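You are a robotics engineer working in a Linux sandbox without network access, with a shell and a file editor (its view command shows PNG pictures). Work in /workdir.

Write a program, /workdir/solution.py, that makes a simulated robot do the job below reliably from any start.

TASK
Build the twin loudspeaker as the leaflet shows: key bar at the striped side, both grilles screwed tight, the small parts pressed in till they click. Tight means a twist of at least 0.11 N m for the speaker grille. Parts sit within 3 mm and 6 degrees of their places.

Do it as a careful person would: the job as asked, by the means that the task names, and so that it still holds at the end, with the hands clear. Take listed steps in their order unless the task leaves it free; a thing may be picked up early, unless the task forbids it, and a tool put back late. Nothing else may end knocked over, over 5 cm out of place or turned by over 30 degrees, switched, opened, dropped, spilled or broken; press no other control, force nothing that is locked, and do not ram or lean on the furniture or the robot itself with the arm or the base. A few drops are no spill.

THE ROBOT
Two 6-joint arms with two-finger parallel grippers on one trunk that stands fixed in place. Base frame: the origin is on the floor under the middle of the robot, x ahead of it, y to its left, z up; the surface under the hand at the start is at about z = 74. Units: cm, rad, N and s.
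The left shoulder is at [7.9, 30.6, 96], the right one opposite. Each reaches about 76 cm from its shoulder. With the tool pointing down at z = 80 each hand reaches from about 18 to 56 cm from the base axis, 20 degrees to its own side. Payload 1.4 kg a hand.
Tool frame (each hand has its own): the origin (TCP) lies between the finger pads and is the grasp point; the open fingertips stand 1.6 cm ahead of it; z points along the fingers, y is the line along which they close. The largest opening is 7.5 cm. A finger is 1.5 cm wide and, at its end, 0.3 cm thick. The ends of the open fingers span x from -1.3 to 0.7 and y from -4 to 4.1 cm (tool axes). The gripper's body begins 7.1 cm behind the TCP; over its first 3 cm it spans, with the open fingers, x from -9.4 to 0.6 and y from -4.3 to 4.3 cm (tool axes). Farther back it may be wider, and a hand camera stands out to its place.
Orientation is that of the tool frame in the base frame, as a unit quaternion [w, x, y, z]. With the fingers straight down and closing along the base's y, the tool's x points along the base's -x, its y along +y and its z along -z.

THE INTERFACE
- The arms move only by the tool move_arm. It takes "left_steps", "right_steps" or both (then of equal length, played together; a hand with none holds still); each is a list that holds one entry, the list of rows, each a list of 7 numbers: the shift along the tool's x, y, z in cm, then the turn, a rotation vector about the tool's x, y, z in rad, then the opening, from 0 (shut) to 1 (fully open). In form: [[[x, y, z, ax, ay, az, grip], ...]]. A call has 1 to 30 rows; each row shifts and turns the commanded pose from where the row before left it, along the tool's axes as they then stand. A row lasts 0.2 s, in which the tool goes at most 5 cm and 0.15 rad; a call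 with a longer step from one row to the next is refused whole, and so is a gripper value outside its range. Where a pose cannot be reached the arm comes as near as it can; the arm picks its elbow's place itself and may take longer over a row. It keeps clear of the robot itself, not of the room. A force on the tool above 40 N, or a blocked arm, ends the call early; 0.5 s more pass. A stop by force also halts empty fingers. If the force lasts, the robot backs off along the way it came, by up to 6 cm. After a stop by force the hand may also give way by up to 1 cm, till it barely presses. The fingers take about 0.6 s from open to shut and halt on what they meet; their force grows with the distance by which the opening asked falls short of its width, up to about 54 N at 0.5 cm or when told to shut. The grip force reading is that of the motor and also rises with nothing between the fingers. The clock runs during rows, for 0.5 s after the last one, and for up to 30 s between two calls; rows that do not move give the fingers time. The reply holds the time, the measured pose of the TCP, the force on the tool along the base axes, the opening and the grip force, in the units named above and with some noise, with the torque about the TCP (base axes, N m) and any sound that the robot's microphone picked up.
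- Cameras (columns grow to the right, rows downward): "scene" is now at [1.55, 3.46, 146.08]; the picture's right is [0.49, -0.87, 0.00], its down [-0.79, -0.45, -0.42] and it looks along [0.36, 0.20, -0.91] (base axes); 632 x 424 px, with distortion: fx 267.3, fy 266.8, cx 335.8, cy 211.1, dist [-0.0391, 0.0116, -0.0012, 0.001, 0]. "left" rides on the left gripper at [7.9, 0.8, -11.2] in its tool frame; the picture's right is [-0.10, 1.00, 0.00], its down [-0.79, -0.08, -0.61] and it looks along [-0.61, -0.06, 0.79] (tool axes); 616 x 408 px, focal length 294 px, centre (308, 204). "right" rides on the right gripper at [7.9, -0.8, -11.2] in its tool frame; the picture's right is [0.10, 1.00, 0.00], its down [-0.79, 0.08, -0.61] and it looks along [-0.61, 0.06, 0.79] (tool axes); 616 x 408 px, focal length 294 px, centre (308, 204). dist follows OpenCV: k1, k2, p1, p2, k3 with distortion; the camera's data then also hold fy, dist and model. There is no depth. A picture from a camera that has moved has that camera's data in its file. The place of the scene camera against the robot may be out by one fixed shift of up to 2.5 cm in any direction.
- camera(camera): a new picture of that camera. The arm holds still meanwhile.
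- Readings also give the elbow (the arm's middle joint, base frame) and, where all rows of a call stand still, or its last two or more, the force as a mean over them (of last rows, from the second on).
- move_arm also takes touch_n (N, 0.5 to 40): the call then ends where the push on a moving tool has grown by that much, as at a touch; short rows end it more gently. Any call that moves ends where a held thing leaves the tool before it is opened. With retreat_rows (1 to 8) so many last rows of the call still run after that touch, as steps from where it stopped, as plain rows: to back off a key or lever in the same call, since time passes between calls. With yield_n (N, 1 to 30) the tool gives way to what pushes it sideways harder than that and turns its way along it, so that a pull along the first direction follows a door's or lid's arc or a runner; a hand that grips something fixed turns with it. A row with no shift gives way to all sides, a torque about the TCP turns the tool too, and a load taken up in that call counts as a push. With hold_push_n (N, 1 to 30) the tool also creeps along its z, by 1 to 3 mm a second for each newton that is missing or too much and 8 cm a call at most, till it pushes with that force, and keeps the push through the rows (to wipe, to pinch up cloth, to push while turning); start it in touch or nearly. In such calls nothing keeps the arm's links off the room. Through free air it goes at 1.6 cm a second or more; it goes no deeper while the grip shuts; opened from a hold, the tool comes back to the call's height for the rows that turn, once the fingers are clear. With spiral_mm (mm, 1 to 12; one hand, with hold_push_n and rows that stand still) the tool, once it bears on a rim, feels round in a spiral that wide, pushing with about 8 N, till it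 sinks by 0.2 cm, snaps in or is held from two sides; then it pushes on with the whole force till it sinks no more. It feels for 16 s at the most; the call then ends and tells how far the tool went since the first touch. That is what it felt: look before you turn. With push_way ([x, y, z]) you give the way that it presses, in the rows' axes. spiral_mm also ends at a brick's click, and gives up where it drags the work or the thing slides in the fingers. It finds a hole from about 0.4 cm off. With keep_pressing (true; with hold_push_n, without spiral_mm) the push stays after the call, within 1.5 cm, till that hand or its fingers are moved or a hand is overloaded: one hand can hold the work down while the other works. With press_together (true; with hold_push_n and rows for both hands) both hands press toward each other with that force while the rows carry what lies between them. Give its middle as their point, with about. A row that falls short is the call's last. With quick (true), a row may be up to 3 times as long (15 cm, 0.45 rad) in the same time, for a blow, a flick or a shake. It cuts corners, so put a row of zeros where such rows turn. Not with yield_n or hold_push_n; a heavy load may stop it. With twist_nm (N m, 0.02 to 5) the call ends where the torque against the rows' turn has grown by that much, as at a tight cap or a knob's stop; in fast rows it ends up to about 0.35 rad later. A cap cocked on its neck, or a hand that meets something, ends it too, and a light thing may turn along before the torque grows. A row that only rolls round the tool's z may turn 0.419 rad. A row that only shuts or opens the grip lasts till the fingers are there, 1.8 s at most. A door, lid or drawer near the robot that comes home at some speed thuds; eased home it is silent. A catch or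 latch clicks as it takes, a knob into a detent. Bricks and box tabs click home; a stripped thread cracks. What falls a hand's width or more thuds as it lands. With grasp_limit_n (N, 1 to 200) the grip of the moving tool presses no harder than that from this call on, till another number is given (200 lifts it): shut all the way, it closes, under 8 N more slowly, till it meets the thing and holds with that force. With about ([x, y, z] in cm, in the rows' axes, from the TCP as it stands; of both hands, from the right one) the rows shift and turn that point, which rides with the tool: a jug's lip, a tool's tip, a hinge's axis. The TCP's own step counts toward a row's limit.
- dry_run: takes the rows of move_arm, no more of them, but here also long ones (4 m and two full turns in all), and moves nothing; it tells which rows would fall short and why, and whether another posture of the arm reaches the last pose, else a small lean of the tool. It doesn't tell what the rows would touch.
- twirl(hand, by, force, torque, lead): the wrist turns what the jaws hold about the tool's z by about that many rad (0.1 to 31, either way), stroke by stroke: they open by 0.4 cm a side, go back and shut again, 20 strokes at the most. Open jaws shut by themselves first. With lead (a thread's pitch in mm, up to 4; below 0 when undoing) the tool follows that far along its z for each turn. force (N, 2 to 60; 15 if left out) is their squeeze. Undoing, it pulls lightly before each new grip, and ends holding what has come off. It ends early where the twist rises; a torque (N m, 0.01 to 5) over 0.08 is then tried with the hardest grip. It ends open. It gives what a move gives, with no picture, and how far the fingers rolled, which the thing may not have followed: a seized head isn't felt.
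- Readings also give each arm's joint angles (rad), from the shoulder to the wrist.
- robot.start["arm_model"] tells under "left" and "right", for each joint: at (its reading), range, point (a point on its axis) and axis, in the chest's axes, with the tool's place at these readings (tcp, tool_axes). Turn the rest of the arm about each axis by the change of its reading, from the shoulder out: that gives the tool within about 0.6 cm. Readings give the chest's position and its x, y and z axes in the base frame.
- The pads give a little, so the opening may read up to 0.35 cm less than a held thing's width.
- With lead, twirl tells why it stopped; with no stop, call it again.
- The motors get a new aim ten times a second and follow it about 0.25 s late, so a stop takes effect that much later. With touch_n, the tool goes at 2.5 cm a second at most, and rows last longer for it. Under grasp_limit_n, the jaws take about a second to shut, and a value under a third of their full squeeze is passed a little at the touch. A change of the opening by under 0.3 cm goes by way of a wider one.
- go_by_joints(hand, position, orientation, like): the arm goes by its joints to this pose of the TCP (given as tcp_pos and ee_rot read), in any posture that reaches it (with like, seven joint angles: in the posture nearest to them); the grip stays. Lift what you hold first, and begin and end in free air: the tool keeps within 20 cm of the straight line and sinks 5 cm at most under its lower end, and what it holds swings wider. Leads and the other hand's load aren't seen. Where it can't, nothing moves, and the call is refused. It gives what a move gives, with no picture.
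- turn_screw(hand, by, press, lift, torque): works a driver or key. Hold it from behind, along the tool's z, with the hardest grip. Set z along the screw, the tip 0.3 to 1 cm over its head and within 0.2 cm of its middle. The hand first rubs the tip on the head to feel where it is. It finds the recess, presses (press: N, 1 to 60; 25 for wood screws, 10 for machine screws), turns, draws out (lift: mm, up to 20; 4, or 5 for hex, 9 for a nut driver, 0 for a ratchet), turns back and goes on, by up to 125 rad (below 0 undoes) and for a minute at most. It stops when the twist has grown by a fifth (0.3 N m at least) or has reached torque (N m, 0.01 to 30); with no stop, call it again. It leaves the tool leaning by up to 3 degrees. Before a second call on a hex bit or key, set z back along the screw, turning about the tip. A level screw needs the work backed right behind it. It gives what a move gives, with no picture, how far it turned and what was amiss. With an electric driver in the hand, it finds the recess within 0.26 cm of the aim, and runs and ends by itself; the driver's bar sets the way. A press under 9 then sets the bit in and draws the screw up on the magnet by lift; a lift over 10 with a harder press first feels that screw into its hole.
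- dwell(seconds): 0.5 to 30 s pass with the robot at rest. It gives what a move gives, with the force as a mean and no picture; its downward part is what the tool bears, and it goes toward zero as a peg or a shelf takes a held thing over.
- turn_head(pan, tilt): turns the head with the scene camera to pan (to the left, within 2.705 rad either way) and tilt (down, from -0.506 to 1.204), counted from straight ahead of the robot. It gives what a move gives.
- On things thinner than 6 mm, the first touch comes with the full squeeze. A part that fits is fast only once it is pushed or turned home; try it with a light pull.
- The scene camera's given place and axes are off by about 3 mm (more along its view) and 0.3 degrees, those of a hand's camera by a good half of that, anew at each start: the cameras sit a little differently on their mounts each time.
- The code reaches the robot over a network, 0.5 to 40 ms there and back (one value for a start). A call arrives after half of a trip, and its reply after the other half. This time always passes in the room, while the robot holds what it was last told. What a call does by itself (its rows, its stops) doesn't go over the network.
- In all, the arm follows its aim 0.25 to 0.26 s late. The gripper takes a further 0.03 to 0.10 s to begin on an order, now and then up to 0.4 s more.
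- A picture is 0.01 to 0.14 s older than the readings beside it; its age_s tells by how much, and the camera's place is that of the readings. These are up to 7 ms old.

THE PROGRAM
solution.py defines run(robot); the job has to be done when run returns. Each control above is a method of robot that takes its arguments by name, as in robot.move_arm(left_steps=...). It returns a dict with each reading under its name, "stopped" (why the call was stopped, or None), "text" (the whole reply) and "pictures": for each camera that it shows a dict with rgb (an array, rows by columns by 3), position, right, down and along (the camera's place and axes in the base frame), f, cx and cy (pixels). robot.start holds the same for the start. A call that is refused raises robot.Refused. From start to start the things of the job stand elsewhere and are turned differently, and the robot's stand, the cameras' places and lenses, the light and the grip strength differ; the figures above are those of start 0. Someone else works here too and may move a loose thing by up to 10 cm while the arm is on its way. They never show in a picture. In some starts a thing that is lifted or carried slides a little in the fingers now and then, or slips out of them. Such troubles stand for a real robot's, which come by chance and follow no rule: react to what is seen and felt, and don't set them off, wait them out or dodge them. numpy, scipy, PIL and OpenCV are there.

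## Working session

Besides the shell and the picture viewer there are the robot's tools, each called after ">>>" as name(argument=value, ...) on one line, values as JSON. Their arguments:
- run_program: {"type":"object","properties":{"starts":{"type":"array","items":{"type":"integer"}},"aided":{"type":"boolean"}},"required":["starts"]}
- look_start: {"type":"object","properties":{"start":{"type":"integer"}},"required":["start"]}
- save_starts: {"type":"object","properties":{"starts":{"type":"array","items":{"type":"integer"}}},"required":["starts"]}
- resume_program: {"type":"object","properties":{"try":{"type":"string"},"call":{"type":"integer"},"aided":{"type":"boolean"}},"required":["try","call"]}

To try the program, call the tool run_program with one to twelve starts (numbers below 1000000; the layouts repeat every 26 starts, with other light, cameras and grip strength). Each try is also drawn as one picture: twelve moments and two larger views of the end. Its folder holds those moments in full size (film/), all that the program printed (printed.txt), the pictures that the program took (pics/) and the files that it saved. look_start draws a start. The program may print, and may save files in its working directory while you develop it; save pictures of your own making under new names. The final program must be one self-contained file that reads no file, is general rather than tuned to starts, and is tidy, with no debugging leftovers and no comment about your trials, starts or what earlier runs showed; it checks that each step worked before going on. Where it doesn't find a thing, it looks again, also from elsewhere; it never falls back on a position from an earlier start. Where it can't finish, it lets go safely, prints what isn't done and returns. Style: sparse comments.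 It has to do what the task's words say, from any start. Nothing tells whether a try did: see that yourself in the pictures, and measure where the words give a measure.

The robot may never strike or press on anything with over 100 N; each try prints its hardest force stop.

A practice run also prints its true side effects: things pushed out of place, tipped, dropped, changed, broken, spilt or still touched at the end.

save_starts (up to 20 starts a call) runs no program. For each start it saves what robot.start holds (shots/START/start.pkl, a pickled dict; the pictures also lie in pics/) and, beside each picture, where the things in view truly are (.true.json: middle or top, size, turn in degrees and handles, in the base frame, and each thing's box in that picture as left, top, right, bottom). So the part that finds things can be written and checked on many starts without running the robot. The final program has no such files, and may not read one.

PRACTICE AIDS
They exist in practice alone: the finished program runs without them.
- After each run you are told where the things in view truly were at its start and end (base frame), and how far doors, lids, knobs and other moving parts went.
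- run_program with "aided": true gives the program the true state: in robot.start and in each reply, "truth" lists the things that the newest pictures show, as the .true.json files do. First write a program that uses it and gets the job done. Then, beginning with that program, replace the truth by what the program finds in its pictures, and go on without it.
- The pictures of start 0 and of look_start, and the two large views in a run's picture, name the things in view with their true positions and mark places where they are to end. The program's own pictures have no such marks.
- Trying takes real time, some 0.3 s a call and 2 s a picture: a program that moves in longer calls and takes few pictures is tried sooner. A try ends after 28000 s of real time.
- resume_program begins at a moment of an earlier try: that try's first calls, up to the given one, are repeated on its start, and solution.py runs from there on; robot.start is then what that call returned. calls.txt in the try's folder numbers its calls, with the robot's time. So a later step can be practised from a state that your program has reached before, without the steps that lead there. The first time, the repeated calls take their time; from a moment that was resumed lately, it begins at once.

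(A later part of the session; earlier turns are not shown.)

```bash
cd /workdir; cat src/j_motion.py
```

```text
# ---------------------------------------------------------------- getting about

PARK = np.array([-1.5, -0.2, 1.6, 1.4, PI / 2, 0])
TRUNK = Shape().box(0, 0, 14.5, 37, 60, 96)


def stance(azimuth, pitch):
    """The tool's axes with the fingers leaning by pitch toward azimuth."""
    return rz(azimuth) @ ry(-pitch) @ DOWN


def bearing(arm, point):
    d = point - shoulder(arm.side)
    return np.arctan2(d[1], d[0]), norm(d[:2])


class Motion(Sight):
    def __init__(self, robot):
        super().__init__(robot)
        self.dice = np.random.default_rng(0)
        self.unparked = set(self.arms)

    def obstacles(self, *skip):
        return [(t.shape, t.pose.inv, t.centre, t.kind.radius, t.pose(t.kind.hull)[:, 2].max())
                for t in self.things if t not in skip and not isinstance(t.parent, Arm)]

    @staticmethod
    def clearance(P, room, obstacles, far=3.0, table=True):
        out = min(far, (P[:, 2] - room).min() - TABLE if table else far)
        if (P[:, 0] - room).min() < 14.5 + far:
            out = min(out, (TRUNK.distance(P) - room).min())
        low = P[:, 2] - room
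        for shape, inverse, centre, radius, top in obstacles:
            k = np.flatnonzero(low < top + out)
            k = k[norm(P[k] - centre) - room[k] < radius + out]
            if len(k):
                out = min(out, (shape.distance(inverse(P[k])) - room[k]).min())
        return out

    def carried_points(self, arm):
        return arm.points(max(arm.width, arm.grip * OPEN), None if arm.held is None else arm.held.local(arm.held.kind.skin))

    @staticmethod
    def raised(arm, q, height):
        pose = arm.model(q)[0]
        inward = unit((shoulder(arm.side) - pose.p) * [1, 1, 0])
        for back in (0, 0.3, 0.7, 1.2):
            higher = arm.joints(pose.shifted(height * (UP + back * inward)), 0.0)
            if higher is not None:
                return higher
        return q - [0, height / 50, 0, 0, 0, 0]

    def route(self, arm, goal):
        """Readings that lead straight up, across in free air, and straight down to goal."""
        pts, room = self.carried_points(arm)
        obstacles, want = self.obstacles(), 2.2 + 1.5 * arm.doubt()

        def free(qs):
            return self.clearance(np.concatenate([arm.model(q)[0](pts[::2]) for q in qs]), np.tile(room[::2], len(qs)),
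                                  obstacles, want + 1)

        def ladder(q, extra):
            steps = [q]
            while len(steps) < 10 and (free(steps[-1:]) < want + 0.3 or extra > 0):
                extra -= 1.5 * (free(steps[-1:]) >= want + 0.3)
                steps.append(self.raised(arm, q, 1.5 * len(steps)))
            return steps

        best = -np.inf, None
        for extra, fold in ((0, 0), (1.5, 0), (3, 0), (6, 0), (3, 0.5), (6, 0.5), (9, 0), (6, 1)):
            up, down = ladder(arm.q, extra), ladder(goal, extra)
            across = [up[-1], down[-1]]
            if fold:
                tucked = [q + fold * np.r_[0, PARK[1:4] - q[1:4], 0, 0] for q in across]
                across[1:1] = tucked
            gap = min(free(np.linspace(a, b, 2 + int(norm(b - a) / 0.06))) for a, b in zip(across, across[1:]))
            if gap > best[0]:
                best = gap, up[1:] + across[1:-1] + down[::-1]
            if gap > want:
                break
        return best[1]

    def rise(self, arm, height=2.5):
        arm.lead([self.raised(arm, arm.q, h) for h in np.linspace(0, height, 4)[1:]], speed=0.4)

    def travel(self, arm, goal, speed=0.8):
        q = arm.joints(goal, 0.0) if isinstance(goal, Pose) else goal
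        if q is None:
            raise Trouble("out of reach")
        for other in self.arms:
            if other is not arm and other in self.unparked and goal is not PARK:
                self.park(other)
        self.unparked.add(arm)
        for _ in range(2):
            if arm.adrift or norm(arm.aim - arm.q) > 0.05:
                self.rise(arm, 3)
                arm.resync()
            if arm.lead(self.route(arm, q), speed=speed):
                return
            arm.adrift = True
        raise Trouble("the %s arm was stopped on its way" % arm.side)

    def park(self, arm):
        if arm in self.unparked:
            self.travel(arm, PARK)
            self.unparked.discard(arm)

    def viewpoint(self, arm, point, azimuth, pitch, distance, row=130):
        R, mount = stance(azimuth, pitch), arm.mount
        return Pose(point - distance * unit(R @ mount.R @ [0, (row - 204) / 294, 1]) - R @ mount.p, R)

    def can_look(self, arm, pose, obstacles):
        pts, room = self.carried_points(arm)
        need = 1.5 + 2 * arm.doubt()
        return arm.joints(pose, 0.08) is not None and self.clearance(pose(pts), room, obstacles, need + 1) > need

    def look_at(self, point, distance=24, avoid=(), thing=None, arms=None):
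        """A hand camera's view of point, from another side than those in avoid."""
        obstacles, options = self.obstacles(), []
        for arm in arms or self.arms:
            azimuth, reach = bearing(arm, point)
            for turn in (0, 0.4, -0.4, 0.9, -0.9, 1.5, -1.5):
                for pitch in (0.15, -0.15, 0.4, 0.65):
                    for far in (1, 1.25, 1.55):
                        pose = self.viewpoint(arm, point, azimuth + turn, pitch, distance * far)
                        eye = pose(arm.mount.p)
                        same = sum(np.exp(-(norm(unit(eye - point) - unit(e - point)) / 0.35) ** 2) for e in avoid)
                        cost = 0.2 * abs(turn) + abs(pitch - 0.15) + 2 * (far - 1) + 2 * same + reach / 40
                        options.append((cost + 0.5 * (arm not in self.unparked), arm, pose, eye))
        best = np.inf, None, None
        for cost, arm, pose, eye in sorted(options, key=lambda o: o[0]):
            if cost < best[0] and self.can_look(arm, pose, obstacles):
                rim = point + circle(0, 0, 0.8, 0, 6)
                hidden = np.any([t.shape.hides(t.pose.inv(rim), t.pose.inv(eye), 0.2) for t in self.things
                                 if t is not thing and 1 < norm(t.centre - point) < 30] + [np.zeros(6)], 0).mean()
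                best = min(best, (cost + 3 * hidden, arm, pose), key=lambda o: o[0])
        if best[1] is None:
            raise Trouble("no way to look at %.0f, %.0f" % tuple(point[:2]))
        self.travel(best[1], best[2])
        return best[1].view()

    def orient(self, view, thing):
        """Decide which way round a nearly symmetric thing stands."""
        others, pose = self.covers(view, thing.centre, thing.kind.radius, thing), thing.local
        fits = []
        for turn in (0, PI):
            thing.local = pose @ Pose(R=rz(turn))
            fits.append(thing.sight(view, others))
        better = int(fits[1].match > fits[0].match)
        thing.local = pose @ Pose(R=rz(better * PI))
        if fits[better].good and abs(fits[0].match - fits[1].match) > 0.05:
            thing.accept(view, fits[better])
            thing.sure = True

    def calibrate(self, arm, looks):
        """Learn the arm's errors by looking at the large things from many postures."""
        good = 0
        for _ in range(looks + 6):
            targets = [t for t in self.things if t.name in ("case", "baffle", "rack")]
            obstacles, best = self.obstacles(), (-np.inf, None)
            for _ in range(150):
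                thing = targets[self.dice.integers(len(targets))]
                first = arm.doubt() > 0.8
                point = thing.centre + [*self.dice.uniform(-3, 3, 2) * (not first), 1]
                turn, pitch = self.dice.uniform([-1.6, -0.25], [1.6, 0.7]) * (0.5 if first else 1)
                pose = self.viewpoint(arm, point, bearing(arm, point)[0] + turn, pitch, self.dice.uniform(20, 32) + 10 * first, 115)
                q = arm.joints(pose, 0.1)
                if q is not None and self.can_look(arm, pose, obstacles):
                    S = self.belief.spread(self.belief.rows((arm.at, arm.model(q)[1])) * np.c_[[1, 1, 1, 15, 15, 15]])
                    gain = (1 if first else np.trace(S)) * (0.4 if thing.name == "rack" else 1 if thing.sure else 2) \
                        / norm(pose(arm.mount.p) - point)
                    best = max(best, (gain * self.dice.uniform(0.7, 1), pose), key=lambda o: o[0])
            if best[1] is None:
                raise Trouble("the %s arm can't look at the case" % arm.side)
            self.travel(arm, best[1])
            good += self.see_large(arm.view())
            if good >= looks:
                return
        raise Trouble("the %s camera doesn't find the case" % arm.side)

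    def share_seen(self, view, thing):
        pose = thing.pose
        P = pose(thing.kind.skin)
        if view.cam.inv(P)[:, 2].min() < 2:
            return 0.0
        seen = view.clear(view.project(P), 2)
        for shape, at, grow in self.covers(view, thing.centre, thing.kind.radius, thing):
            seen &= ~shape.hides(at.inv(P), at.inv(view.cam.p), -0.03)
        return seen.mean()

    def see_large(self, view):
        """Observe the case, baffle and rack as far as they show. Tells whether one was found."""
        found = False
        shown = [(self.share_seen(view, t), t) for t in self.things if t.name in ("case", "baffle", "rack")]
        for share, thing in sorted(shown, key=lambda s: -s[0] / norm(s[1].centre - view.cam.p)):
            if share > 0.4 and norm(thing.centre - view.cam.p) < 55:
                if thing.kind.period > PI and not thing.sure:
                    self.orient(view, thing)
                    found |= thing.sure
                else:
                    found |= self.observe(view, thing).good or share > 0.7 and self.observe(view, thing, 0.55, 3).good
        return found

    def scan(self, view, within=36):
        """Bring the list up to date with all that a close view shows."""
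        self.see_large(view)
        known, doubtful = [], []
        for t in list(self.things):
            plain = t.name in SMALL and t.parent is None and norm(t.centre - view.cam.p) < within \
                and self.share_seen(view, t) > 0.85
            (doubtful if plain and not (t.sure and self.confirm(view, t)) else known).append(t)
        for guess in self.find_small(view, known, within + 4):
            centre = guess.pose(KINDS[guess.name].centre)
            sure = guess.seen > 0.8 and guess.match > 0.55 and guess.share > 0.3
            twins = [t for t in self.things if t.name in SMALL and t.parent is None and norm(t.centre - centre) < 1.3
                     or t in doubtful and t.name == guess.name and norm(t.centre - centre) < 3]
            if sure or guess.match > 0.4 and not any(t in known for t in twins):
                for t in twins:
                    self.forget(t)
                thing = self.note_down(view, guess.name, guess.pose, 0.15)
                thing.sure = sure and self.observe(view, thing).good
        for t in doubtful:
            if t in self.things:
                self.forget(t)

    def confirm(self, view, thing, least=0.5):
        """Observe a thing, if both its edges and its colours are there."""
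        fit = thing.sight(view, self.covers(view, thing.centre, thing.kind.radius, thing), least)
        if fit.good:
            centre = fit.pose(thing.kind.centre)
            half = int(1.4 * thing.kind.radius * view.f[0] / view.cam.inv(centre)[2]) + 3
            patch = Patch(view, self.colours(view), view.project(centre), half, view.blind)
            fit.good = patch.judge(thing.name, fit.pose).share > 0.15
        if fit.good:
            thing.accept(view, fit)
        return fit.good

    def survey(self, pan=0.0):
        for arm in self.arms:
            self.park(arm)
        self.robot.turn_head(pan=pan, tilt=1.0)
        view = self.head.view()
        if self.table is None:
            self.find_table(view)
        if not self.named("leaflet"):
            self.find_leaflet(view)
        self.find_large(view)
        for guess in self.find_small(view, list(self.things), 150, topple=False):
            if guess.match > 0.3:
                self.note_down(view, guess.name, guess.pose, 0.3)
        return view

    def inspect(self):
        """Have a close look at each thing that isn't known for sure."""
        eyes = []
        for _ in range(40):
            todo = [t for t in self.things if t.name in SMALL and not t.sure]
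            if not todo:
                return
            side = -1 if self.arms[1] in self.unparked else 1
            thing = max(todo, key=lambda t: side * t.centre[1])
            spot = thing.centre
            before = [eye for at, eye in eyes if norm(at - spot) < 2]
            if len(before) > 2:
                self.forget(thing)
                continue
            near = [t.centre for t in todo if norm(t.centre - spot) < 12 and not before]
            view = self.look_at(np.mean(near + [spot], 0), 20 if before else 26, before, thing)
            eyes.append((spot, view.cam.p))
            self.scan(view)
```

```bash
cd /workdir; cat src/k_plan.py
```

```text
# ---------------------------------------------------------------- choosing grips and places

TURNS = (0, 0.3, -0.3, 0.6, -0.6, 0.9, -0.9, 1.2, -1.2, 1.5, -1.5, 1.85, -1.85)
PITCHES = (0.17, 0.0, 0.32, -0.2, 0.46, 0.58, 0.7, 0.8, 0.9, 0.97, -0.4, -0.55)


class Seat:
    """Where a part belongs on its host, how deep it goes in and how much play it has there.
    press, for a part that clicks in, is the height at which fingertips push it home and how far apart."""

    def __init__(self, name, host, at, depth, play, press=None):
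        self.name, self.host, self.local = name, host, Pose(at)
        self.depth, self.play, self.press, self.thing = depth, play, press, None
        self.short = 0.45 * depth if press else 0.6

    @property
    def pose(self):
        return self.host.pose @ self.local


class Grip:
    """A way to hold a thing: the tool's pose, the middle of the grip and the way it closes, in the thing's frame."""

    def __init__(self, arm, tool, point, width, cost):
        self.arm, self.tool, self.point, self.width, self.cost = arm, tool, np.array(point, float), width, cost
        self.strain, self.opening = cost, None


class Place:
    """Where a held thing is to go, how far short of it the fingers let it come, and how wide they may open there."""

    def __init__(self, pose, cost, short, opening):
        self.pose, self.cost, self.short, self.opening = pose, cost, short, opening


def heading(R):
    return np.arctan2(-R[0, 1], R[1, 1])


def pitch_of(R):
    return np.arctan2(-R[2, 0], -R[2, 2])


class Planner(Motion):
    @staticmethod
    def strain(arm, pose):
        """What it costs to work with the tool at this pose; infinite if it can't be done."""
        q = arm.joints(pose, 0.04)
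        if q is None or arm.joints(pose.shifted(3 * UP), 0.01) is None:
            return np.inf
        margin = np.minimum(q - Q_LO, Q_HI - q)
        pitch = pitch_of(pose.R)
        return 4 * np.maximum(0.2 - margin, 0).sum() + 2 * max(0.65 + BEND - q[2], 0) + 0.12 * abs(q[5]) \
            + 0.3 * abs(q[4] - PI / 2) + abs(pitch - 0.15) + 2 * max(pitch - 0.5, 0) + max(-pitch, 0)

    def hand_gap(self, arm, pose, width, obstacles, table=True):
        pts, room = arm.points(width)
        gap = self.clearance(pose(pts), room, obstacles, 1.5, False)
        return min(gap, (pose(pts)[:, 2] - room).min() - TABLE + 0.2) if table else gap

    def grips(self, thing):
        """All grips that an arm can reach, the best first. Whether they are free is left to vet."""
        pose, out = thing.pose, []
        for rank, (point, closing, width, reach) in enumerate(thing.kind.grips):
            spot = pose(point)
            for arm in self.arms:
                azimuth, far = bearing(arm, spot)
                if closing is None and abs(pose.R[2, 2]) > 0.97:
                    ways = [rz(azimuth + turn)[:, 1] for turn in TURNS]
                else:
                    y = unit(np.cross(UP, pose.R[:, 2])) if closing is None else pose.R @ rz(closing)[:, 0]
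                    ways = [y, -y] if abs(y[2]) < 0.75 else []
                for y in ways * int(far < 77):
                    z = unit(y * y[2] - UP)
                    for pitch in PITCHES:
                        R = np.c_[np.cross(y, z), y, z] @ ry(-pitch)
                        tool = Pose(spot - R @ [0.05 + 0.25 * np.sin(pitch), 0, reach], R)
                        tool.p[2] += max(TABLE + 0.14 - tool(finger_points(width))[:, 2].min(), 0)
                        cost = self.strain(arm, tool) + 0.1 * rank + thing.kind.mass * 1.5 * norm((spot - thing.centre)[:2])
                        if cost < np.inf:
                            out.append(Grip(arm, pose.inv @ tool, point, width, cost))
        return sorted(out, key=lambda g: g.cost)

    def vet(self, thing, grip, obstacles):
        """Find how wide the fingers may open on their way to a grip."""
        arm, tool = grip.arm, thing.pose @ grip.tool
        for rise in np.arange(0, 0.4, 0.05):
            if thing.shape.distance(grip.tool(finger_points(grip.width + 0.5)) + rise * thing.pose.R[2]).min() > 0.1:
                break
        else:
            return False
        tool = tool.shifted(rise * UP)
        for penalty, extra in ((0, 1.8), (0.2, 1.2), (0.7, 0.7), (1.5, 0.4)):
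            opening = min(grip.width + extra, OPEN)
            gap = min(self.hand_gap(arm, tool.shifted(h * UP), w, obstacles)
                      for h, w in ((0, opening), (0, grip.width), (1.5, opening), (3, opening)))
            if gap > 0.2 and thing.shape.distance(thing.pose.inv(tool(finger_points(opening)))).min() > 0.09:
                view = self.hiding(tool.shifted(2 * UP)(arm.mount.p), thing.centre, thing)
                grip.tool, grip.opening = thing.pose.inv @ tool, opening
                grip.cost += penalty + 2 * max(0.3 - gap, 0) + 3 * view + max(0.8 - opening + grip.width, 0)
                return True
        return False

    def hiding(self, eye, point, but=None):
        """The share of a spot that things hide from eye."""
        rim = point + circle(0, 0, 0.8, 0, 6)
        return np.any([t.shape.hides(t.pose.inv(rim), t.pose.inv(eye), 0.1) for t in self.things
                       if t is not but and norm(t.centre - point) < 18 + t.kind.radius] + [np.zeros(6)], 0).mean()

    def place(self, grip, pose, obstacles, short=0.0, limit=np.inf):
        """Whether the grip can bring its thing to within short above this pose."""
        arm, tool = grip.arm, pose @ grip.tool
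        if limit <= 0 or abs(pitch_of(tool.R) - 0.2) > 0.8 or abs(tool.R[2, 1]) > 0.75:
            return None
        cost = self.strain(arm, tool) + 2 * abs(tool.R[2, 1])
        rise = 0.0
        while rise <= short and cost + rise < limit:
            gap = self.hand_gap(arm, tool.shifted(rise * UP), grip.width, obstacles)
            for penalty, extra in ((0, 1.0), (0.4, 0.5)) * int(gap > 0.04):
                opening = min(grip.width + extra, OPEN)
                if all(self.hand_gap(arm, tool.shifted((rise + h) * UP), opening, obstacles) > (0.12 if h else 0.04) for h in (0, 0.5, 2)):
                    return Place(pose, cost + penalty + rise, rise, opening)
            rise += max(0.06, 0.05 - gap)
        return None

    def placing(self, grip, kind, pose, obstacles, short=0.1, limit=np.inf):
        """The best place among those that the thing's symmetry makes alike, or None."""
        y = grip.tool.R[:, 1]
        if kind.period:
            turns = np.arange(0, 6.28, kind.period)
        elif abs(pose.R[2, 2]) > 0.97:
            turns = (bearing(grip.arm, pose.p)[0] - heading(pose.R @ grip.tool.R) + np.array(TURNS)) * np.sign(pose.R[2, 2])
        else:
            turns = np.arctan2(pose.R[2, 1], pose.R[2, 0]) - np.arctan2(y[1], y[0]) + np.array([PI / 2, -PI / 2])
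        best = None
        for turn in turns:
            found = self.place(grip, pose @ Pose(R=rz(turn)), obstacles, short, limit)
            if found and found.cost < limit:
                best, limit = found, found.cost
        return best

    def offers(self, thing, obstacles):
        """The free grips, about the best first, without those that a round thing makes alike."""
        given = []
        for grip in self.grips(thing):
            key = grip.arm, round(pitch_of(thing.pose.R @ grip.tool.R), 2)
            if given.count(key) < 3 and self.vet(thing, grip, obstacles):
                if not thing.kind.period and abs(thing.pose.R[2, 2]) > 0.97:
                    given += [key] * (3 if grip.cost < grip.strain + 0.1 else 1)
                yield grip

    def choose(self, thing, pose, short=0.1, offers=None, obstacles=None):
        """The cheapest way to bring a thing to a pose in one move: cost, grip and place."""
        obstacles, best = obstacles or self.obstacles(thing), (np.inf, None, None)
        for grip in offers or self.offers(thing, obstacles):
            if grip.strain > best[0]:
                break
            cost = grip.cost + 0.2 * (grip.arm not in self.unparked)
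            place = self.placing(grip, thing.kind, pose, obstacles, short, best[0] - cost)
            if place:
                best = cost + place.cost, grip, place
        return best

    def room_at(self, points, but, keep_off=None):
        """How far each point of the table is from everything on it, and from the case if it stood at keep_off."""
        P = np.c_[points, np.full(len(points), TABLE + 0.3)]
        out = np.minimum(self.inland(P), P[:, 0] - 19)
        if keep_off is not None:
            out = np.minimum(out, norm(np.maximum(np.abs(keep_off.inv(P)[:, :2]) - [11.3, 5.8], 0)) - 0.7)
        for t in self.things:
            if t is not but and t.parent is None:
                lo, hi, Q = t.kind.hull.min(0)[:2], t.kind.hull.max(0)[:2], t.pose.inv(P)[:, :2]
                gap = norm(Q - np.clip(Q, lo, hi)) if t.name in LARGE else norm((P - t.centre)[:, :2]) - t.kind.radius
                out = np.minimum(out, gap - 1.0 * (t.name in ("case", "leaflet")))
        return out

    def spots(self, thing, toward, keep_off=None):
        """Free spots of the table within easy reach as cost, place and turn (None for any), the best first."""
        grid = np.stack(np.meshgrid(np.arange(22, 58, 2.0), np.arange(-56, 57, 2.0)), -1).reshape(-1, 2)
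        far = np.array([norm(grid - shoulder(arm.side)[:2]) for arm in toward]).min(0)
        grid, far = grid[(far < 56) & (far > 24)], far[(far < 56) & (far > 24)]
        cost = 0.12 * np.maximum(far - 43, 0) + 0.1 * np.maximum(30 - far, 0) + 0.02 * norm(grid - thing.centre[:2])
        if thing.name in SMALL:
            room = self.room_at(grid, thing, keep_off) - thing.kind.radius
            out = [(c + 0.25 * max(5.5 - r, 0), p, None) for c, p, r in zip(cost, grid, room) if r > 1.5]
        else:
            plan = np.array([(x, y, 0) for x in np.linspace(-11, 11, 11) for y in np.linspace(-5.5, 5.5, 6)])
            out = []
            for yaw in np.arange(12) * PI / 12:
                room = self.room_at((grid[:, None] + (plan @ rz(yaw).T)[:, :2]).reshape(-1, 2), thing, keep_off)
                out += [(c + 0.5 * max(3 - r, 0), p, yaw) for c, p, r in zip(cost, grid, room.reshape(len(grid), -1).min(1)) if r > 1.0]
        return sorted(out, key=lambda o: o[0])

    def staging(self, thing, seat=None, keep_off=None):
        """The cheapest way to put a thing down elsewhere, from where it goes well to its seat: cost, grip and place."""
        kind, here, obstacles = thing.kind, thing.local, self.obstacles(thing)
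        offers = list(self.offers(thing, obstacles))
        toward = [min(self.arms, key=lambda a: bearing(a, seat.pose.p)[1])] if seat else self.arms
        spots, options = [], []
        for cost, spot, yaw in self.spots(thing, toward, keep_off) + self.spots(thing, self.arms, keep_off):
            reached = any(bearing(arm, np.r_[spot, 0])[1] < 60 for arm in {g.arm for g in offers})
            if reached and len(spots) < 6 and all(norm(spot - p) > 9 or yaw != y for _, p, y in spots):
                spots.append((cost, spot, yaw))
        for cost, spot, yaw in spots * bool(offers):
            for R in kind.rests[:1] if here.tilt < 0.1 else kind.rests:
                level = abs(R[2, 2]) > 0.999
                for turn in np.arange(0, kind.period + 0.01 if level else 6.28, PI / 6) if yaw is None else (yaw, yaw + PI):
                    pose = kind.resting(*spot, rz(turn) @ R)
                    first, grip, place = self.choose(thing, pose, 0.1, offers, obstacles)
                    if grip and (norm(pose.p - here.p) > 5 or norm(place.pose.minus(here)[3:]) > 0.4):
                        options.append((first + cost, grip, place))
        best = np.inf, None, None
        for cost, grip, place in sorted(options, key=lambda o: o[0])[:40]:
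            if cost + 0.5 < best[0]:
                thing.local = place.pose
                onward = self.choose(thing, seat.pose, seat.short)[0] if seat else np.inf
                thing.local = here
                best = min(best, (cost + min(onward, 7 * bool(seat) + 2 * place.pose.tilt), grip, place), key=lambda o: o[0])
        return best

    def bench_spots(self, case):
        """Poses for the case in good reach of the arms, with what stands in their way, the best first."""
        out, pose = [], case.pose
        others = [t for t in self.things if t is not case and t.parent is None]
        skins = [t.pose(t.kind.skin if t.name in LARGE else t.kind.centre[None]) for t in others]
        marks = np.array([(*p, 0) for p in COLLARS + POSTS])
        corners = np.array([(x, y, 0) for x in (-11.3, 11.3) for y in (-5.8, 5.8)])
        bases = np.array([shoulder(side)[:2] for side in SIDES])
        P = np.concatenate(skins)
        starts = np.cumsum([0] + [len(s) for s in skins])[:-1]
        size = np.array([0 if t.name in LARGE else t.kind.radius for t in others])
        fixed = np.array([t.name in ("rack", "leaflet") for t in others])
        dear = np.array([9.0 if t.name == "baffle" else 4.0 if t.kind.size < 3.5 else 2.5 for t in others])
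        poses = [flat(x, y, pose.yaw + turn) for x in np.arange(24, 48, 2.0) for y in np.arange(-24, 25, 2.0)
                 for turn in np.radians(np.arange(-90, 91, 15))]
        for at in poses + [pose]:
            far = norm(at(marks)[:, None, :2] - bases)
            if far[:2].min(1).max() > 45.5 or far.min() < 24 or self.inland(at(corners)).min() < 0.5 or at(corners)[:, 0].min() < 19:
                continue
            gap = np.minimum.reduceat(norm(np.maximum(np.abs(at.inv(P)[:, :2]) - [11.3, 5.8], 0)), starts) - size
            blocked = (gap < 1.2) & (at is not pose)
            if not (blocked & fixed).any():
                cost = dear[blocked].sum() + 0.6 * (np.maximum(3.5 - gap, 0) * ~blocked * ~fixed).sum() \
                    + 0.2 * np.maximum(far.max(0) - 48, 0).sum() + 1.5 * (at is not pose) + 0.5 * abs(wrap(at.yaw - pose.yaw)) \
                    + 0.5 * max(far[:2].min(1).max() - 42, 0)
                out.append((cost, at, [t for t, b in zip(others, blocked) if b]))
        return sorted(out, key=lambda o: o[0])
```

```bash
cd /workdir; cat src/l_handle.py src/m_job.py; cat dev/dbg.py dev/t2.py dev/t3.py; cat fit_pins.py ov.py zo.py lib.py
```

```text
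# ---------------------------------------------------------------- picking, placing and pressing

class Lost(Exception):
    """A thing isn't where it was thought to be."""


def say(*words):
    pass


def lineage(thing):
    return lineage(thing.parent) + [thing] if isinstance(thing.parent, Thing) else [thing]


class Handler(Planner):
    def move_to(self, arm, pose, speed=0.5):
        path = arm.line(pose)
        if path is None or not arm.lead(path, speed=speed):
            raise Trouble("the %s arm can't go straight on" % arm.side)

    def recognise(self, view, thing):
        if not (self.confirm(view, thing) if thing.name in SMALL and thing.parent is None else self.observe(view, thing).good):
            raise Lost(thing)

    def pick(self, thing, grip):
        arm = grip.arm
        arm.grip = grip.opening / OPEN
        self.travel(arm, (thing.pose @ grip.tool).shifted(3 * UP))
        view = arm.view()
        self.see_large(view)
        self.recognise(view, thing)
        point = grip.tool.inv(grip.point)
        slack = (grip.opening - grip.width) / 2
        if slack < 0.55:
            high = (thing.pose @ grip.tool).shifted(1.2 * UP)
            self.move_to(arm, high)
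            arm.settle(high, [0.4 * slack, 0.4 * slack, 0.3], point=point, turn=0.02)
            arm.glide(thing.pose(grip.point) + 0.25 * UP - arm.tool(point), point)
        else:
            self.move_to(arm, (thing.pose @ grip.tool).shifted(0.35 * UP))
        within = 0.07 if thing.kind.size < 4 else 0.12
        for again in range(3):
            arm.settle(thing.pose @ grip.tool, within, point=point, turn=0.02)
            if again < 2:
                self.observe(arm.view(), thing)
                if np.abs(arm.tool(point) - thing.pose(grip.point)).max() < 1.3 * within:
                    break
        miss = arm.tool(point) - thing.pose(grip.point)
        say("  grip miss", arm.tool.R.T @ miss * 10)
        if norm(miss) > 0.45:
            self.rise(arm)
            raise Lost(thing)
        arm.set_grip(0, 6, grasp_limit_n=50 if thing.kind.mass > 0.1 else 25)
        say("  width", arm.width, "of", grip.width, arm.reply[arm.side + "_gripper_force"])
        if not -0.4 < arm.width - grip.width < 0.3 or arm.width < 0.1:
            arm.set_grip(grip.opening, 3)
            self.rise(arm)
            raise Lost(thing)
        self.take_hold(thing, grip)

    def take_hold(self, thing, grip):
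        """The pads have centred the thing and squared it."""
        arm = grip.arm
        thing.attach(arm)
        arm.held, arm.load = thing, thing.kind.mass
        self.belief.loosen(thing.at, [0.04, 0.15, 0.03, 0.03, 0.015, 0.03 * bool(thing.kind.period)])
        local, way = thing.local, grip.tool.R[:, 1]
        rows = [np.r_[0, 1, 0, np.cross(local.R @ grip.point, [0, 1, 0])]]
        miss = [-local(grip.point)[1]]
        for axis in [UP] + [np.cross(UP, way)] * bool(thing.kind.period):
            rows.append(np.r_[0, 0, 0, np.cross(local.R @ axis, [0, 1, 0])])
            miss.append(-(local.R @ axis)[1])
        self.belief.know(self.belief.rows((thing.at, np.array(rows))), np.array(miss), [0.02, 0.015, 0.01][:len(rows)])

    def let_go(self, arm, opening, host=None):
        """Ease off, open, and draw straight up."""
        thing = arm.held
        arm.play([arm.q + arm.bias], speed=0.2)
        thing.attach(host)
        arm.held, arm.load = None, 0.0
        arm.set_grip(opening, 3)
        arm.glide(1.2 * UP, [0, 0, TIP])

    def check_hold(self, arm, grip):
        if arm.width < min(grip.width - 0.45, 0.75 * grip.width) or arm.width < 0.1:
            thing, arm.held, arm.load = arm.held, None, 0.0
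            thing.attach(None)
            raise Lost(thing)

    def look_held(self, arm, host=None):
        """One view of the held thing and of where it goes."""
        view, thing = arm.view(), arm.held
        if host is None:
            self.see_large(view)
        else:
            fits = [self.observe(view, t) for t in lineage(host)]
            say("   hosts", fits, [round(f.surprise) for f in fits], end="")
        fit = self.observe(view, thing, 0.35)
        say("   held", fit, "%.0f" % fit.surprise, thing.local.p, np.degrees(rotv(thing.pose.R)))
        return view

    def carry(self, grip, goal, height, host=None):
        """Bring the held thing to a height over its goal, and look."""
        arm, thing = grip.arm, grip.arm.held
        arm.glide(1.2 * UP, thing.local.p)
        self.belief.loosen(thing.at, [0.03, 0.005, 0.03, 0.005, 0.03, 0.005])
        self.check_hold(arm, grip)
        obstacles = self.obstacles()
        pts, room = self.carried_points(arm)
        tool = goal @ thing.local.inv
        while height < 8 and self.clearance(tool.shifted(height * UP)(pts), room, obstacles) < 0.9:
            height += 0.5
        q = arm.joints(tool, 0.0)
        if q is None:
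            raise Trouble("out of reach")
        self.travel(arm, self.raised(arm, q, height))
        self.check_hold(arm, grip)
        self.look_held(arm, host)

    def set_down(self, grip, place):
        arm, thing = grip.arm, grip.arm.held
        self.carry(grip, place.pose, 2.0)
        tool = place.pose @ thing.local.inv
        foot = thing.local(thing.kind.centre * [1, 1, 0])
        self.move_to(arm, tool.shifted(0.5 * UP))
        arm.settle(tool.shifted(0.3 * UP), [0.4, 0.4, 0.15], point=foot, turn=0.012)
        arm.glide((tool(foot)[2] - arm.tool(foot)[2] - 0.3) * UP, foot)
        say('  set down', (arm.tool(foot) - tool(foot)) * 10, np.degrees(rotv(thing.pose.R @ place.pose.R.T)))
        self.let_go(arm, place.opening)
        turn = wrap(heading(thing.pose.R @ grip.tool.R) - heading(place.pose.R @ grip.tool.R))
        thing.put(thing.kind.resting(*thing.centre[:2], rz(turn) @ place.pose.R), 0.3)
        self.rise(arm, 1.5)
        self.recognise(arm.view(), thing)

    def enter(self, grip, place, seat):
        """Lead the held thing into its seat as far as the fingers let it. Returns its pose when seated, on its host."""
        arm, thing, host = grip.arm, grip.arm.held, seat.host
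        local = host.pose.inv @ place.pose

        def goal(height):
            return (host.pose @ local @ thing.local.inv).shifted(height * UP)

        def miss():
            return thing.pose.minus(host.pose @ local)

        self.carry(grip, place.pose, seat.depth + 1.5, host)
        fine = np.clip(0.7 * seat.play, 0.04, 0.1)
        turn = [0.012, 0.012, np.clip(0.5 * seat.play / thing.kind.radius, 0.005, 0.02) if thing.kind.period else 0.1]
        self.move_to(arm, goal(seat.depth + 0.6))
        for attempt in range(6):
            for again in range(3):
                arm.settle(goal(seat.depth + 0.25), [fine, fine, 0.11], point=thing.local.p, turn=turn)
                if again < 2:
                    self.look_held(arm, host)
                    if np.abs(miss()[:2]).max() < 1.2 * fine and (np.abs(miss()[3:]) < 1.3 * np.array(turn)).all():
                        break
            say("  aligned", miss()[:3] * 10, np.degrees(miss()[3:]), self.robot.n)
            self.check_hold(arm, grip)
            low = max(seat.depth - 0.75, place.short - 0.15)
            arm.glide(low * UP - miss()[:3], thing.local.p)
            say("  lowered", miss()[:3] * 10, np.degrees(miss()[3:]), "to", low * 10, self.robot.n)
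            if miss()[2] < seat.depth - min(0.35, 0.5 * (seat.depth - low)):
                if low > place.short:
                    arm.glide((place.short - 0.2 - miss()[2]) * UP, thing.local.p)
                    say("  down", miss()[:3] * 10, np.degrees(miss()[3:]), self.robot.n)
                return local
            self.look_held(arm, host)
            say("  blocked", miss()[:3] * 10, np.degrees(miss()[3:]), self.robot.n)
            arm.glide((seat.depth + 0.35 - miss()[2]) * UP, thing.local.p)
            self.belief.loosen(thing.at, [0.03, 0.005, 0.04, 0.005, 0.03, 0.005])
            lineage(host)[0].stir(0.04, 0.003)
        raise Trouble("the %s doesn't go in" % thing.name)

    def insert(self, grip, place, seat):
        arm, thing = grip.arm, grip.arm.held
        local, clicks = self.enter(grip, place, seat), arm.clicks
        for force in (3,) if not seat.press or place.short > 0.05 else (6, 12, 18):
            if arm.clicks == clicks:
                arm.bear(force, thing.local.p)
                say("  bore", force, thing.pose.minus(seat.host.pose @ local)[:3] * 10, arm.force, self.robot.n)
        self.let_go(arm, place.opening, seat.host)
        thing.local, thing.clicked = local, arm.clicks > clicks
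        if thing.name == "baffle":
            thing.shape = SEATED_BAFFLE
        self.rise(arm, 1.5)
        self.measure(arm.view(), thing, seat, local)
        if seat.press and not thing.clicked:
            self.press(thing, seat)
            self.measure(arm.view(), thing, seat, local)
        thing.local = local
        self.belief.reset(thing.at, [0.6 * seat.play, 0.6 * seat.play, 0.03, 0.003, 0.003, 0.6 * seat.play / thing.kind.radius])
        thing.fitted, seat.thing = True, thing

    def measure(self, view, thing, seat, local):
        """How far a part lies from its seat."""
        lineage(seat.host)[0].stir(0.08, 0.006)
        fits = [self.observe(view, t) for t in lineage(seat.host)]
        thing.local = local
        play = seat.play + 0.02
        self.belief.reset(thing.at, [play, play, 0.4, 0.04, 0.04, play / thing.kind.radius if thing.kind.period else 0.001])
        fit = self.observe(view, thing)
        miss = thing.local.minus(local)
        say("  measured", fits, fit, miss[:3] * 10, np.degrees(miss[3:]), self.robot.n)
        return miss

    def press(self, thing, seat):
        """Push a part home with the fingertips."""
        height, span = seat.press
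        spot, obstacles, options = thing.pose([0, 0, height]), self.obstacles(thing), []
        for arm in self.arms:
            for turn in (heading(arm.tool.R), *(bearing(arm, spot)[0] + np.array(TURNS))):
                for pitch in (0.08, 0.17, 0.32, 0.46, 0.6):
                    point = np.array([np.interp(pitch, [0.08, 0.25], [0.07, 0.45]), 0, 1.54])
                    R = stance(turn, pitch)
                    tool = Pose(spot - R @ point, R)
                    cost = self.strain(arm, tool) + 0.3 * norm(tool.minus(arm.tool)[3:]) + (arm not in self.unparked)
                    options.append((cost, arm, tool, point))
        for cost, arm, tool, point in sorted(options, key=lambda o: o[0]):
            if cost < np.inf and self.hand_gap(arm, tool.shifted(-0.2 * UP), span, obstacles) > 0.1:
                break
        else:
            raise Trouble("no way to press the " + thing.name)
        arm.grip, clicks = span / OPEN, arm.clicks
        if norm(tool.minus(arm.tool) * [1, 1, 0.5, 5, 5, 5]) > 3:
            self.travel(arm, tool.shifted(2.5 * UP))
            view = arm.view()
            for t in lineage(thing):
                self.observe(view, t)
        else:
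            arm.set_grip(span, 3)
        tool = Pose(thing.pose([0, 0, height]) - tool.R @ point, tool.R)
        self.move_to(arm, tool.shifted(0.6 * UP))
        arm.settle(tool.shifted(0.4 * UP), [0.08, 0.08, 0.2], point=point, turn=0.03)
        arm.glide(tool(point) - arm.tool(point) - 0.35 * UP, point)
        for force in (2, 7, 13, 20, 27):
            if arm.clicks == clicks:
                low = seat.pose([0, 0, height])[2] - arm.tool(point)[2]
                if force == 7 and low < -0.2:
                    arm.glide((low - 0.3) * UP, point)
                arm.bear(force, point)
                say("  pressed", force, (arm.tool(point) - seat.pose([0, 0, height])) * 10, arm.force, self.robot.n)
        thing.clicked = arm.clicks > clicks
        arm.bear(0, point)
        arm.grip = 3 / OPEN
        self.rise(arm, 2.5)


# ---------------------------------------------------------------- the job

FLOOR = 0.57


class Job(Handler):
    def seats(self):
        """The leaflet's steps, one after the other."""
        case, baffle = self.named("case")[0], self.named("baffle")[0]
        board = self.named("amplifier")[0]
        out = [Seat("pad", case, (x, 3.8, FLOOR), 0.9, 0.2) for x in (-5, 5)]
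        out += [Seat("battery", case, (-4.8, -1.4, FLOOR), 0.8, 0.18), Seat("amplifier", case, (4.8, -1.4, 0.85), 0.83, 0.06),
                Seat("radio", board, (*SOCKET, 0.17), 0.66, 0.04, (1.38, 0)), Seat("baffle", case, (0, 0, DECK), 0.6, 0.11)]
        out += [Seat("rivet", baffle, (*p, 0.5 - 1.46), 1.46, 0.06, (1.95, 0)) for p in POSTS]
        out += [Seat("driver", baffle, (*c, 0.5 - 2.31), 2.31, 0.3) for c in COLLARS]
        out += [Seat("grille", baffle, (*c, 0.5), 0.7, 0.08) for c in COLLARS]
        out += [Seat("tube", baffle, (0, -0.5, 0.5 - 2.8), 2.8, 0.05, (3.4, 1.85)),
                Seat("tweeter", baffle, (0, 3.3, 0.5 - 1.11), 1.11, 0.05, (1.73, 1.85))]
        return out + [Seat(name, baffle, (KEYS[name], -3.8, 1.4 - 0.85), 0.85, 0.06, (2.15 if name == "knob" else 1.55, 0))
                      for name in ("knob", "yellow", "white", "red")]

    def shift(self, thing, grip, place):
        if grip is None:
            raise Trouble("no way to move the %s" % thing)
        say("shift", thing, grip.arm.side, "pitch %.0f" % np.degrees(pitch_of(thing.pose.R @ grip.tool.R)), place.pose.p, "tilt %.0f" % np.degrees(place.pose.tilt))
        self.pick(thing, grip)
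        self.set_down(grip, place)

    def bring_case(self):
        case = self.named("case")[0]
        for cost, pose, blocking in self.bench_spots(case)[:40]:
            if norm(pose.p - case.pose.p) < 0.01:
                return
            if self.choose(case, pose, obstacles=self.obstacles(case, *blocking))[1]:
                say("case to", pose.p, np.degrees(pose.yaw), blocking, "cost %.1f" % cost)
                for thing in blocking:
                    self.shift(thing, *self.staging(thing, None, pose)[1:])
                return self.shift(case, *self.choose(case, pose)[1:])
        raise Trouble("no place for the case")

    def fit(self, seat):
        for moves in range(4):
            loose = [t for t in self.named(seat.name) if not t.fitted]
            cost, grip, place, thing = min([(*self.choose(t, seat.pose, seat.short), t) for t in loose], key=lambda p: p[0])
            if cost > 5 + moves:
                detour = min([(*self.staging(t, seat), t) for t in loose], key=lambda p: p[0])
                if detour[0] + 1.5 < cost or grip is None:
                    self.shift(detour[3], *detour[1:3])
                    continue
            say("fit", thing, grip.arm.side, "pitch %.0f" % np.degrees(pitch_of(thing.pose.R @ grip.tool.R)), "cost %.1f short %.1f" % (cost, place.short))
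            self.pick(thing, grip)
            return self.insert(grip, place, seat)
        raise Trouble("no way to fit the " + seat.name)

import pickle,time,traceback,os
np.set_printoptions(precision=2,suppress=True,linewidth=190)
say=print
NAME={'push rivet':'rivet','speaker grille':'grille','speaker driver':'driver','bass tube':'tube','radio module':'radio','amplifier board':'amplifier','tweeter':'tweeter','red button':'red','yellow button':'yellow','white button':'white','damping pad':'pad','battery pack':'battery','speaker case':'case','baffle plate':'baffle','volume knob':'knob'}
class Spy:
    def __init__(s,robot,n=0): s.r=robot;s.n=n;s.start=robot.start;s.Refused=robot.Refused;s.log=[];s.truth=robot.start.get('truth',[]);s.W=None
    def __getattr__(s,k):
        f=getattr(s.r,k)
        def g(**kw):
            flush();s.n+=1;r=f(**kw)
            if 'truth' in r: s.truth=r['truth']
            if k!='camera':
                lines=[l for l in r['text'].split('\n') if l.strip() and not l.startswith(('clock','left_','right_','chest','head pan','truth','stops so far')) and 'joints allow' not in l]
                if lines: print('  #%d'%s.n,k,' | '.join(lines)[:400])
                s.log.append((s.n,k,{a:b for a,b in kw.items() if 'steps' not in a},{a:b for a,b in r.items() if a not in('pictures','text','truth')}))
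            return r
        return g
    def __getstate__(s): return {'n':s.n}
    def __setstate__(s,d): s.__dict__.update(d)
VIEWS=[];AIMS=[]
_view=Arm.view
def _v(self,pic=None):
    flush();v=_view(self,pic);VIEWS.append((self.robot.n,v,self.belief));return v
Arm.view=_v
_play=Arm.play
def _p(self,path,*a,**k):
    flush();ok=_play(self,path,*a,**k);AIMS.append((self.robot.n,self.side,ok,self.aim.copy(),self.q.copy(),self.bias.copy(),self.force.copy(),np.array(self.reply[self.side+'_ft_torque'])));return ok
Arm.play=_p
def flush():
    while VIEWS:
        n,v,B=VIEWS.pop();k=1.5
        pickle.dump(dict(cam=(v.cam.p,v.cam.R),blind=np.packbits(v.blind),rgb=cv2.imencode('.png',v.rgb)[1],f=v.f,c=v.c,dist=v.dist,side=getattr(v.owner,'side','head'),
            things=[(t.name,t.pose.p,t.pose.R,t.sure,t.fitted,isinstance(t.parent,Arm)) for t in B.things]),open('v%04d.pkl'%n,'wb'))
        im=cv2.resize((255*(v.rgb/255.)**.75).astype(np.uint8),None,fx=k,fy=k,interpolation=cv2.INTER_CUBIC)
        for t in B.things:
            if t.name=='leaflet' or norm(t.centre-v.cam.p)>42: continue
            for u in v.outline(t.shape,t.pose,[(o.shape,o.pose,-.012) for o in B.things if o is not t and o.name in('case','baffle') and norm(o.centre-t.centre)<25])[1][::2]:
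                cv2.circle(im,tuple(np.rint(((u+.5)*k-.5)*8).astype(int)),5,(255,0,255) if t.sure else (255,140,0),-1,cv2.LINE_AA,3)
        im=im[:450][::-1,::-1].copy();cv2.putText(im,str(n),(5,20),0,.7,(255,255,0),2)
        cv2.imwrite('o%04d.jpg'%n,im[...,::-1],[1,88])
def compare(W,truth,names=None):
    out=[]
    for t in truth:
        n=NAME.get(t['name'],t['name']);c=[u for u in W.things if u.name==n]
        if names and n not in names: continue
        if not c: out.append(n+' none');continue
        def mid(u): H=u.kind.hull;return u.pose((H.min(0)+H.max(0))/2)
        u=min(c,key=lambda u:norm(mid(u)-t['centre']));per=u.kind.period
        out.append('%s %s%s'%(n[:4],np.round((mid(u)-t['centre'])*10).astype(int),' %.0f'%np.degrees(wrap(u.pose.yaw-np.radians(t['yaw']),per)) if per else ''))
    return '; '.join(out)
import io
class Pk(pickle.Pickler):
    def persistent_id(s,o):
        if isinstance(o,Spy): return ('robot',)
        if isinstance(o,Kind): return ('kind',[k for k in KINDS if KINDS[k] is o][0])
        if isinstance(o,Shape): return ('seated',) if o is SEATED_BAFFLE else ('shape',[k for k in KINDS if KINDS[k].shape is o][0])
        if isinstance(o,type) and o.__name__ in globals() and globals()[o.__name__] is o and o.__module__ not in('scipy.spatial.transform._rotation',): return ('class',o.__name__)
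        if isinstance(o,dict) and 'pictures' in o: return ('reply',{k:v for k,v in o.items() if k not in('pictures','truth')})
def load(path,robot):
    class Up(pickle.Unpickler):
        def persistent_load(s,p):
            return robot if p[0]=='robot' else KINDS[p[1]] if p[0]=='kind' else SEATED_BAFFLE if p[0]=='seated' else KINDS[p[1]].shape if p[0]=='shape' else globals()[p[1]] if p[0]=='class' else p[1]
    robot.n=int(path.split('_')[-1][:-4]);W=Up(open(path,'rb')).load()
    for a in W.arms: a.__dict__.setdefault('adrift',False);a.__dict__.setdefault('clicks',0)
    for t in W.things: t.__dict__.setdefault('clicked',False)
    return W
def save(W,tag):
    flush();r=W.robot
    Pk(open('state_%d.pkl'%r.n,'wb')).dump(W);print('== state',tag,'after call',r.n,'real %.0f s, cpu %.0f'%(time.time()-T0,time.process_time()))
T0=time.time()
Sight.find_small.__defaults__=(False,)
def run(robot):
    robot=Spy(robot);W=Job(robot)
    try:
        for a in W.arms: a.find_fingers(a.view(robot.start['pictures'][a.side]))
        W.survey()
        for a in W.arms[::-1]: W.calibrate(a,6)
        W.inspect();print(W.things)
        print({k:len(W.named(k))-K.count for k,K in KINDS.items() if len(W.named(k))!=K.count});save(W,'inspected')
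        W.bring_case();W.plan=W.seats();save(W,'case')
        for seat in W.plan[:8]:
            W.fit(seat);save(W,seat.name)
    except Exception: traceback.print_exc()
    flush()
Sight.find_small.__defaults__=(False,)
def run(robot):
    robot=Spy(robot);W=load('/workdir/runs/018_start2/state_174.pkl',robot)
    try:
        for seat in W.seats()[3:12]:
            W.fit(seat);save(W,seat.name)
    except Exception: traceback.print_exc()
    flush()
from pin import *
def views(name,runs='0[12][1678]_*',far=24,n=40):
    c=[]
    for f in sorted(glob.glob('runs/%s/v*.pkl'%runs)):
        d=pickle.load(open(f,'rb'))
        for t in d['things']:
            e=d['cam'][0]-t[1]
            if t[0]==name and t[3] and not t[4] and norm(e)<far and d['side']!='head' and t[1][2]<(90 if t[5] else 74.5): c.append((norm(e),f,Pose(t[1],t[2]),t[5]))
    c.sort(key=lambda x:x[0]);out=[];seen=[]
    for s,f,pose,held in c:
        if sum(norm(pose.p-p)<1. for p in seen)>=4: continue
        v=loadv(f)
        if not v.clear(v.project(pose(KINDS[name].hull*[.6,.6,1])),3).all(): continue
        seen.append(pose.p);out.append((v,pose,f,held))
        if len(out)>=n: break
    return out
def pin(cue,r=.7,z0=1.42,z1=1.95,rd=.13,c=.13,rs=.22,zt=.3,rt=.1,ri=.55,rb=.03):
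    S=Shape(.12).drum(0,0,rs-.02,0.1,z0).drum(0,0,r-.015,z0,z1-c).drum(0,0,r-c,z0,z1-.01)
    S.pen(1,ANY,cue,rounded=rd).ring(0,0,r,z1);S.E[:,6]=1
    S.pen(.5,LIGHT,cue).ring(0,0,r,z1-c)
    S.pen(.4,ANY).ring(0,0,ri,z1)
    S.pen(1,ANY,cue,True,rb).ring(0,0,r,z0).pen(1,cue).flank(0,0,r,z0,r,z1-.13)
    S.pen(1,cue).flank(0,0,rs,.3,rs,z0).flank(0,0,rt,.06,rs,zt).pen(1,ANY,cue,True,.09).ring(0,0,.11,0)
    return S
def show(V,ps,S,k=8,n=12):
    ims=[]
    for (v,_,f,h),p in list(zip(V,ps))[::max(1,len(V)//n)][:n]:
        u=v.project(p([0,0,S.E[:,2].max()/2]));r=22 if S.E[:,2].max()<2.5 else 40
        ims.append(draw(v,[(S,p)],k=150/r,box=(u[0]-r,u[1]-r,u[0]+r,u[1]+r),gam=.8))
    return ims
if __name__=='__main__':
  ims=[]
  for name,cue,th in (('rivet',ANY,dict(z0=1.42,z1=1.95,rs=.22)),('red',RED,dict(z0=.8,z1=1.55,rs=.25)),('yellow',YELLOW,dict(z0=.8,z1=1.55,rs=.25))):
    V=views(name);th=dict(r=.7,rd=.13,c=.13,zt=.3,rt=.1,ri=.55,**th);make=lambda **k:pin(cue,**k)
    I=prior_info([.15,.15,.03,.01,.01,.002]);S=make(**th)
    F=[seek(v,S,p,I,6,reaches=(2,2,1.5,1.5)) for v,p,f,h in V];O=[seek(v,KINDS[name].shape,p,I,6,reaches=(2,2,1.5,1.5)).match for v,p,f,h in V]
    print(name,len(V));print('old',np.array(O));print('new',np.array([f.match for f in F]))
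    keep=[i for i,f in enumerate(F) if f.match>.35];V=[V[i] for i in keep]
    th,ps=bundle(make,th,[d[0] for d in V],[F[i].pose for i in keep],['r','z0','z1','rd','c','rs','ri'],reaches=(2,2,1.5,1.5,1.5),psig=(.2,.2,.05,.004,.004,.002),tsig=.1)
    ims+=show(V,ps,make(**th),n=12 if name=='rivet' else 3)
  mont(ims,6,'v/a.png')
import sys,glob,cv2,numpy as np
from mont import mont
d=glob.glob('runs/'+sys.argv[1])[0]
fs=[]
for a in sys.argv[2:]:
    if '-' in a:
        lo,hi=map(int,a.split('-'));fs+=[f for f in sorted(glob.glob(d+'/o*.jpg')) if lo<=int(f[-8:-4])<=hi]
    else: fs.append(d+'/o%04d.jpg'%int(a))
ims=[cv2.imread(f)[...,::-1] for f in fs]
n=len(ims);cols=1 if n==1 else 2 if n<=6 else 3
mont(ims,cols,'v/a.png',1 if n<=6 else 0.7)
print(n)
# zoomed crops around the fingertips: zo.py run n n ...
import sys,glob,cv2,numpy as np,pickle
from mont import mont
d=glob.glob('runs/'+sys.argv[1])[0];ns=[]
for a in sys.argv[2:]:
    if '-' in a:
        lo,hi=map(int,a.split('-'));ns+=[n for n in sorted(int(f[-8:-4]) for f in glob.glob(d+'/o*.jpg')) if lo<=n<=hi]
    else: ns.append(int(a))
ims=[]
for n in ns:
    raw=cv2.imdecode(pickle.load(open(d+'/v%04d.pkl'%n,'rb'))['rgb'],1)[:300][::-1,::-1]
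    raw=(255*(raw/255.)**.75).astype(np.uint8);o=cv2.imread(d+'/o%04d.jpg'%n)[...,::-1]
    a=cv2.resize(raw[70:200,243:373],None,fx=2.4,fy=2.4,interpolation=cv2.INTER_CUBIC);b=cv2.resize(o[105:300,364:559],None,fx=1.6,fy=1.6,interpolation=cv2.INTER_CUBIC)
    im=np.vstack([a,b]);cv2.putText(im,str(n),(5,20),0,.7,(255,255,0),2);ims.append(im)
mont(ims,6 if len(ims)>6 else len(ims),'v/a.png')
import glob,pickle,time,sys
for _f in sorted(glob.glob('/workdir/src/*.py')): exec(compile(open(_f).read(),_f,'exec'))
from mont import mont
from grid import grid
np.set_printoptions(precision=2,suppress=True,linewidth=170)
def draw(view,items,k=2,box=None,gam=.7,flip=True):
    im=cv2.resize((255*(view.rgb/255.)**gam).astype(np.uint8),None,fx=k,fy=k,interpolation=cv2.INTER_CUBIC)
    for it in items:
        P,uv,n,w,cue=view.outline(*it)
        for u in uv: cv2.circle(im,tuple(np.rint(((u+.5)*k-.5)*8).astype(int)),6,(255,60,0),-1,cv2.LINE_AA,3)
    if box is not None:
        x0,y0,x1,y1=[int(max(0,b)*k) for b in box];im=im[y0:y1,x0:x1]
    return im[::-1,::-1].copy() if flip else im
def rectify(view,pose,z,hx,hy,k=60,gam=.7,st=1):
    xs=np.arange(-hx,hx,1/k);ys=np.arange(hy,-hy,-1/k)
    X,Y=np.meshgrid(xs,ys);uv=view.project(pose(np.stack([X,Y,np.full_like(X,z)],-1)))
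    im=cv2.remap((255*(view.rgb/255.)**gam).astype(np.uint8),uv.astype(np.float32),None,cv2.INTER_CUBIC)
    for x in np.arange(-int(hx),hx,st):
        for y in np.arange(-int(hy),hy,st):
            cv2.circle(im,(int(round((x+hx)*k)),int(round((hy-y)*k))),2 if x*y==0 else 1,(255,0,0),-1)
    return im
def bundle(make,th,views,poses,free,reaches=(4,3,2,2,1.5,1.5),psig=(1,1,1,.1,.1,.1),tsig=.2,others=None):
    th=dict(th);th0=dict(th);poses=list(poses);p0=list(poses);m=len(free)
    for reach in reaches:
        S=make(**th);D=[make(**{**th,k:th[k]+1e-5}) for k in free]
        N=m+6*len(views);H=np.zeros((N,N));b=np.zeros(N);rs=[]
        for i,(v,pose) in enumerate(zip(views,poses)):
            eye=pose.inv(v.cam.p);PA=S.edges(eye)[0]
            P,uv,n,w,cue=v.outline(S,pose,others[i] if others else ())
            from scipy.spatial import cKDTree
            idx=cKDTree(PA).query(P)[1]
            d,g=v.snap(uv,n,cue,reach);X=pose(P)
            dn=np.stack([((v.project(X+e*.01)-uv)*n).sum(1)*100 for e in np.eye(3)],1)
            J=np.zeros((len(P),N));J[:,m+6*i:m+6*i+6]=np.c_[dn,np.cross(X-pose.p,dn)]
            for j,Sd in enumerate(D):
                Pd=Sd.edges(eye)[0]
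                if len(Pd)==len(PA): J[:,j]=((((Pd-PA)[idx]*1e5)@pose.R.T)*dn).sum(1)
            k=w*g*g/(g*g+25)/(1+(d/max(.5*reach,.6))**2)**2/.25
            H+=J.T@(J*k[:,None]);b+=J.T@(k*d);rs.append((w*g*g/(g*g+4)*np.exp(-(d/.9)**2)).sum()/w.sum())
            I=prior_info(psig);H[m+6*i:m+6*i+6,m+6*i:m+6*i+6]+=I;b[m+6*i:m+6*i+6]+=I@p0[i].minus(pose)
        for j,k in enumerate(free): H[j,j]+=1/tsig**2;b[j]+=(th0[k]-th[k])/tsig**2
        x=np.linalg.solve(H,b)
        for j,k in enumerate(free): th[k]+=x[j]
        poses=[p.nudged(x[m+6*i:m+6*i+6]) for i,p in enumerate(poses)]
    sd=np.sqrt(np.diag(np.linalg.inv(H)))
    print('match',np.array(rs));print(', '.join(f'{k}={th[k]:.3f}({sd[j]:.3f})' for j,k in enumerate(free)))
    return th,poses
def hview(r,side,w=7.5):
    v=View(r['pictures'][side]);v.blind=gripper_mask(v,cam_mount(side),w);return v
```

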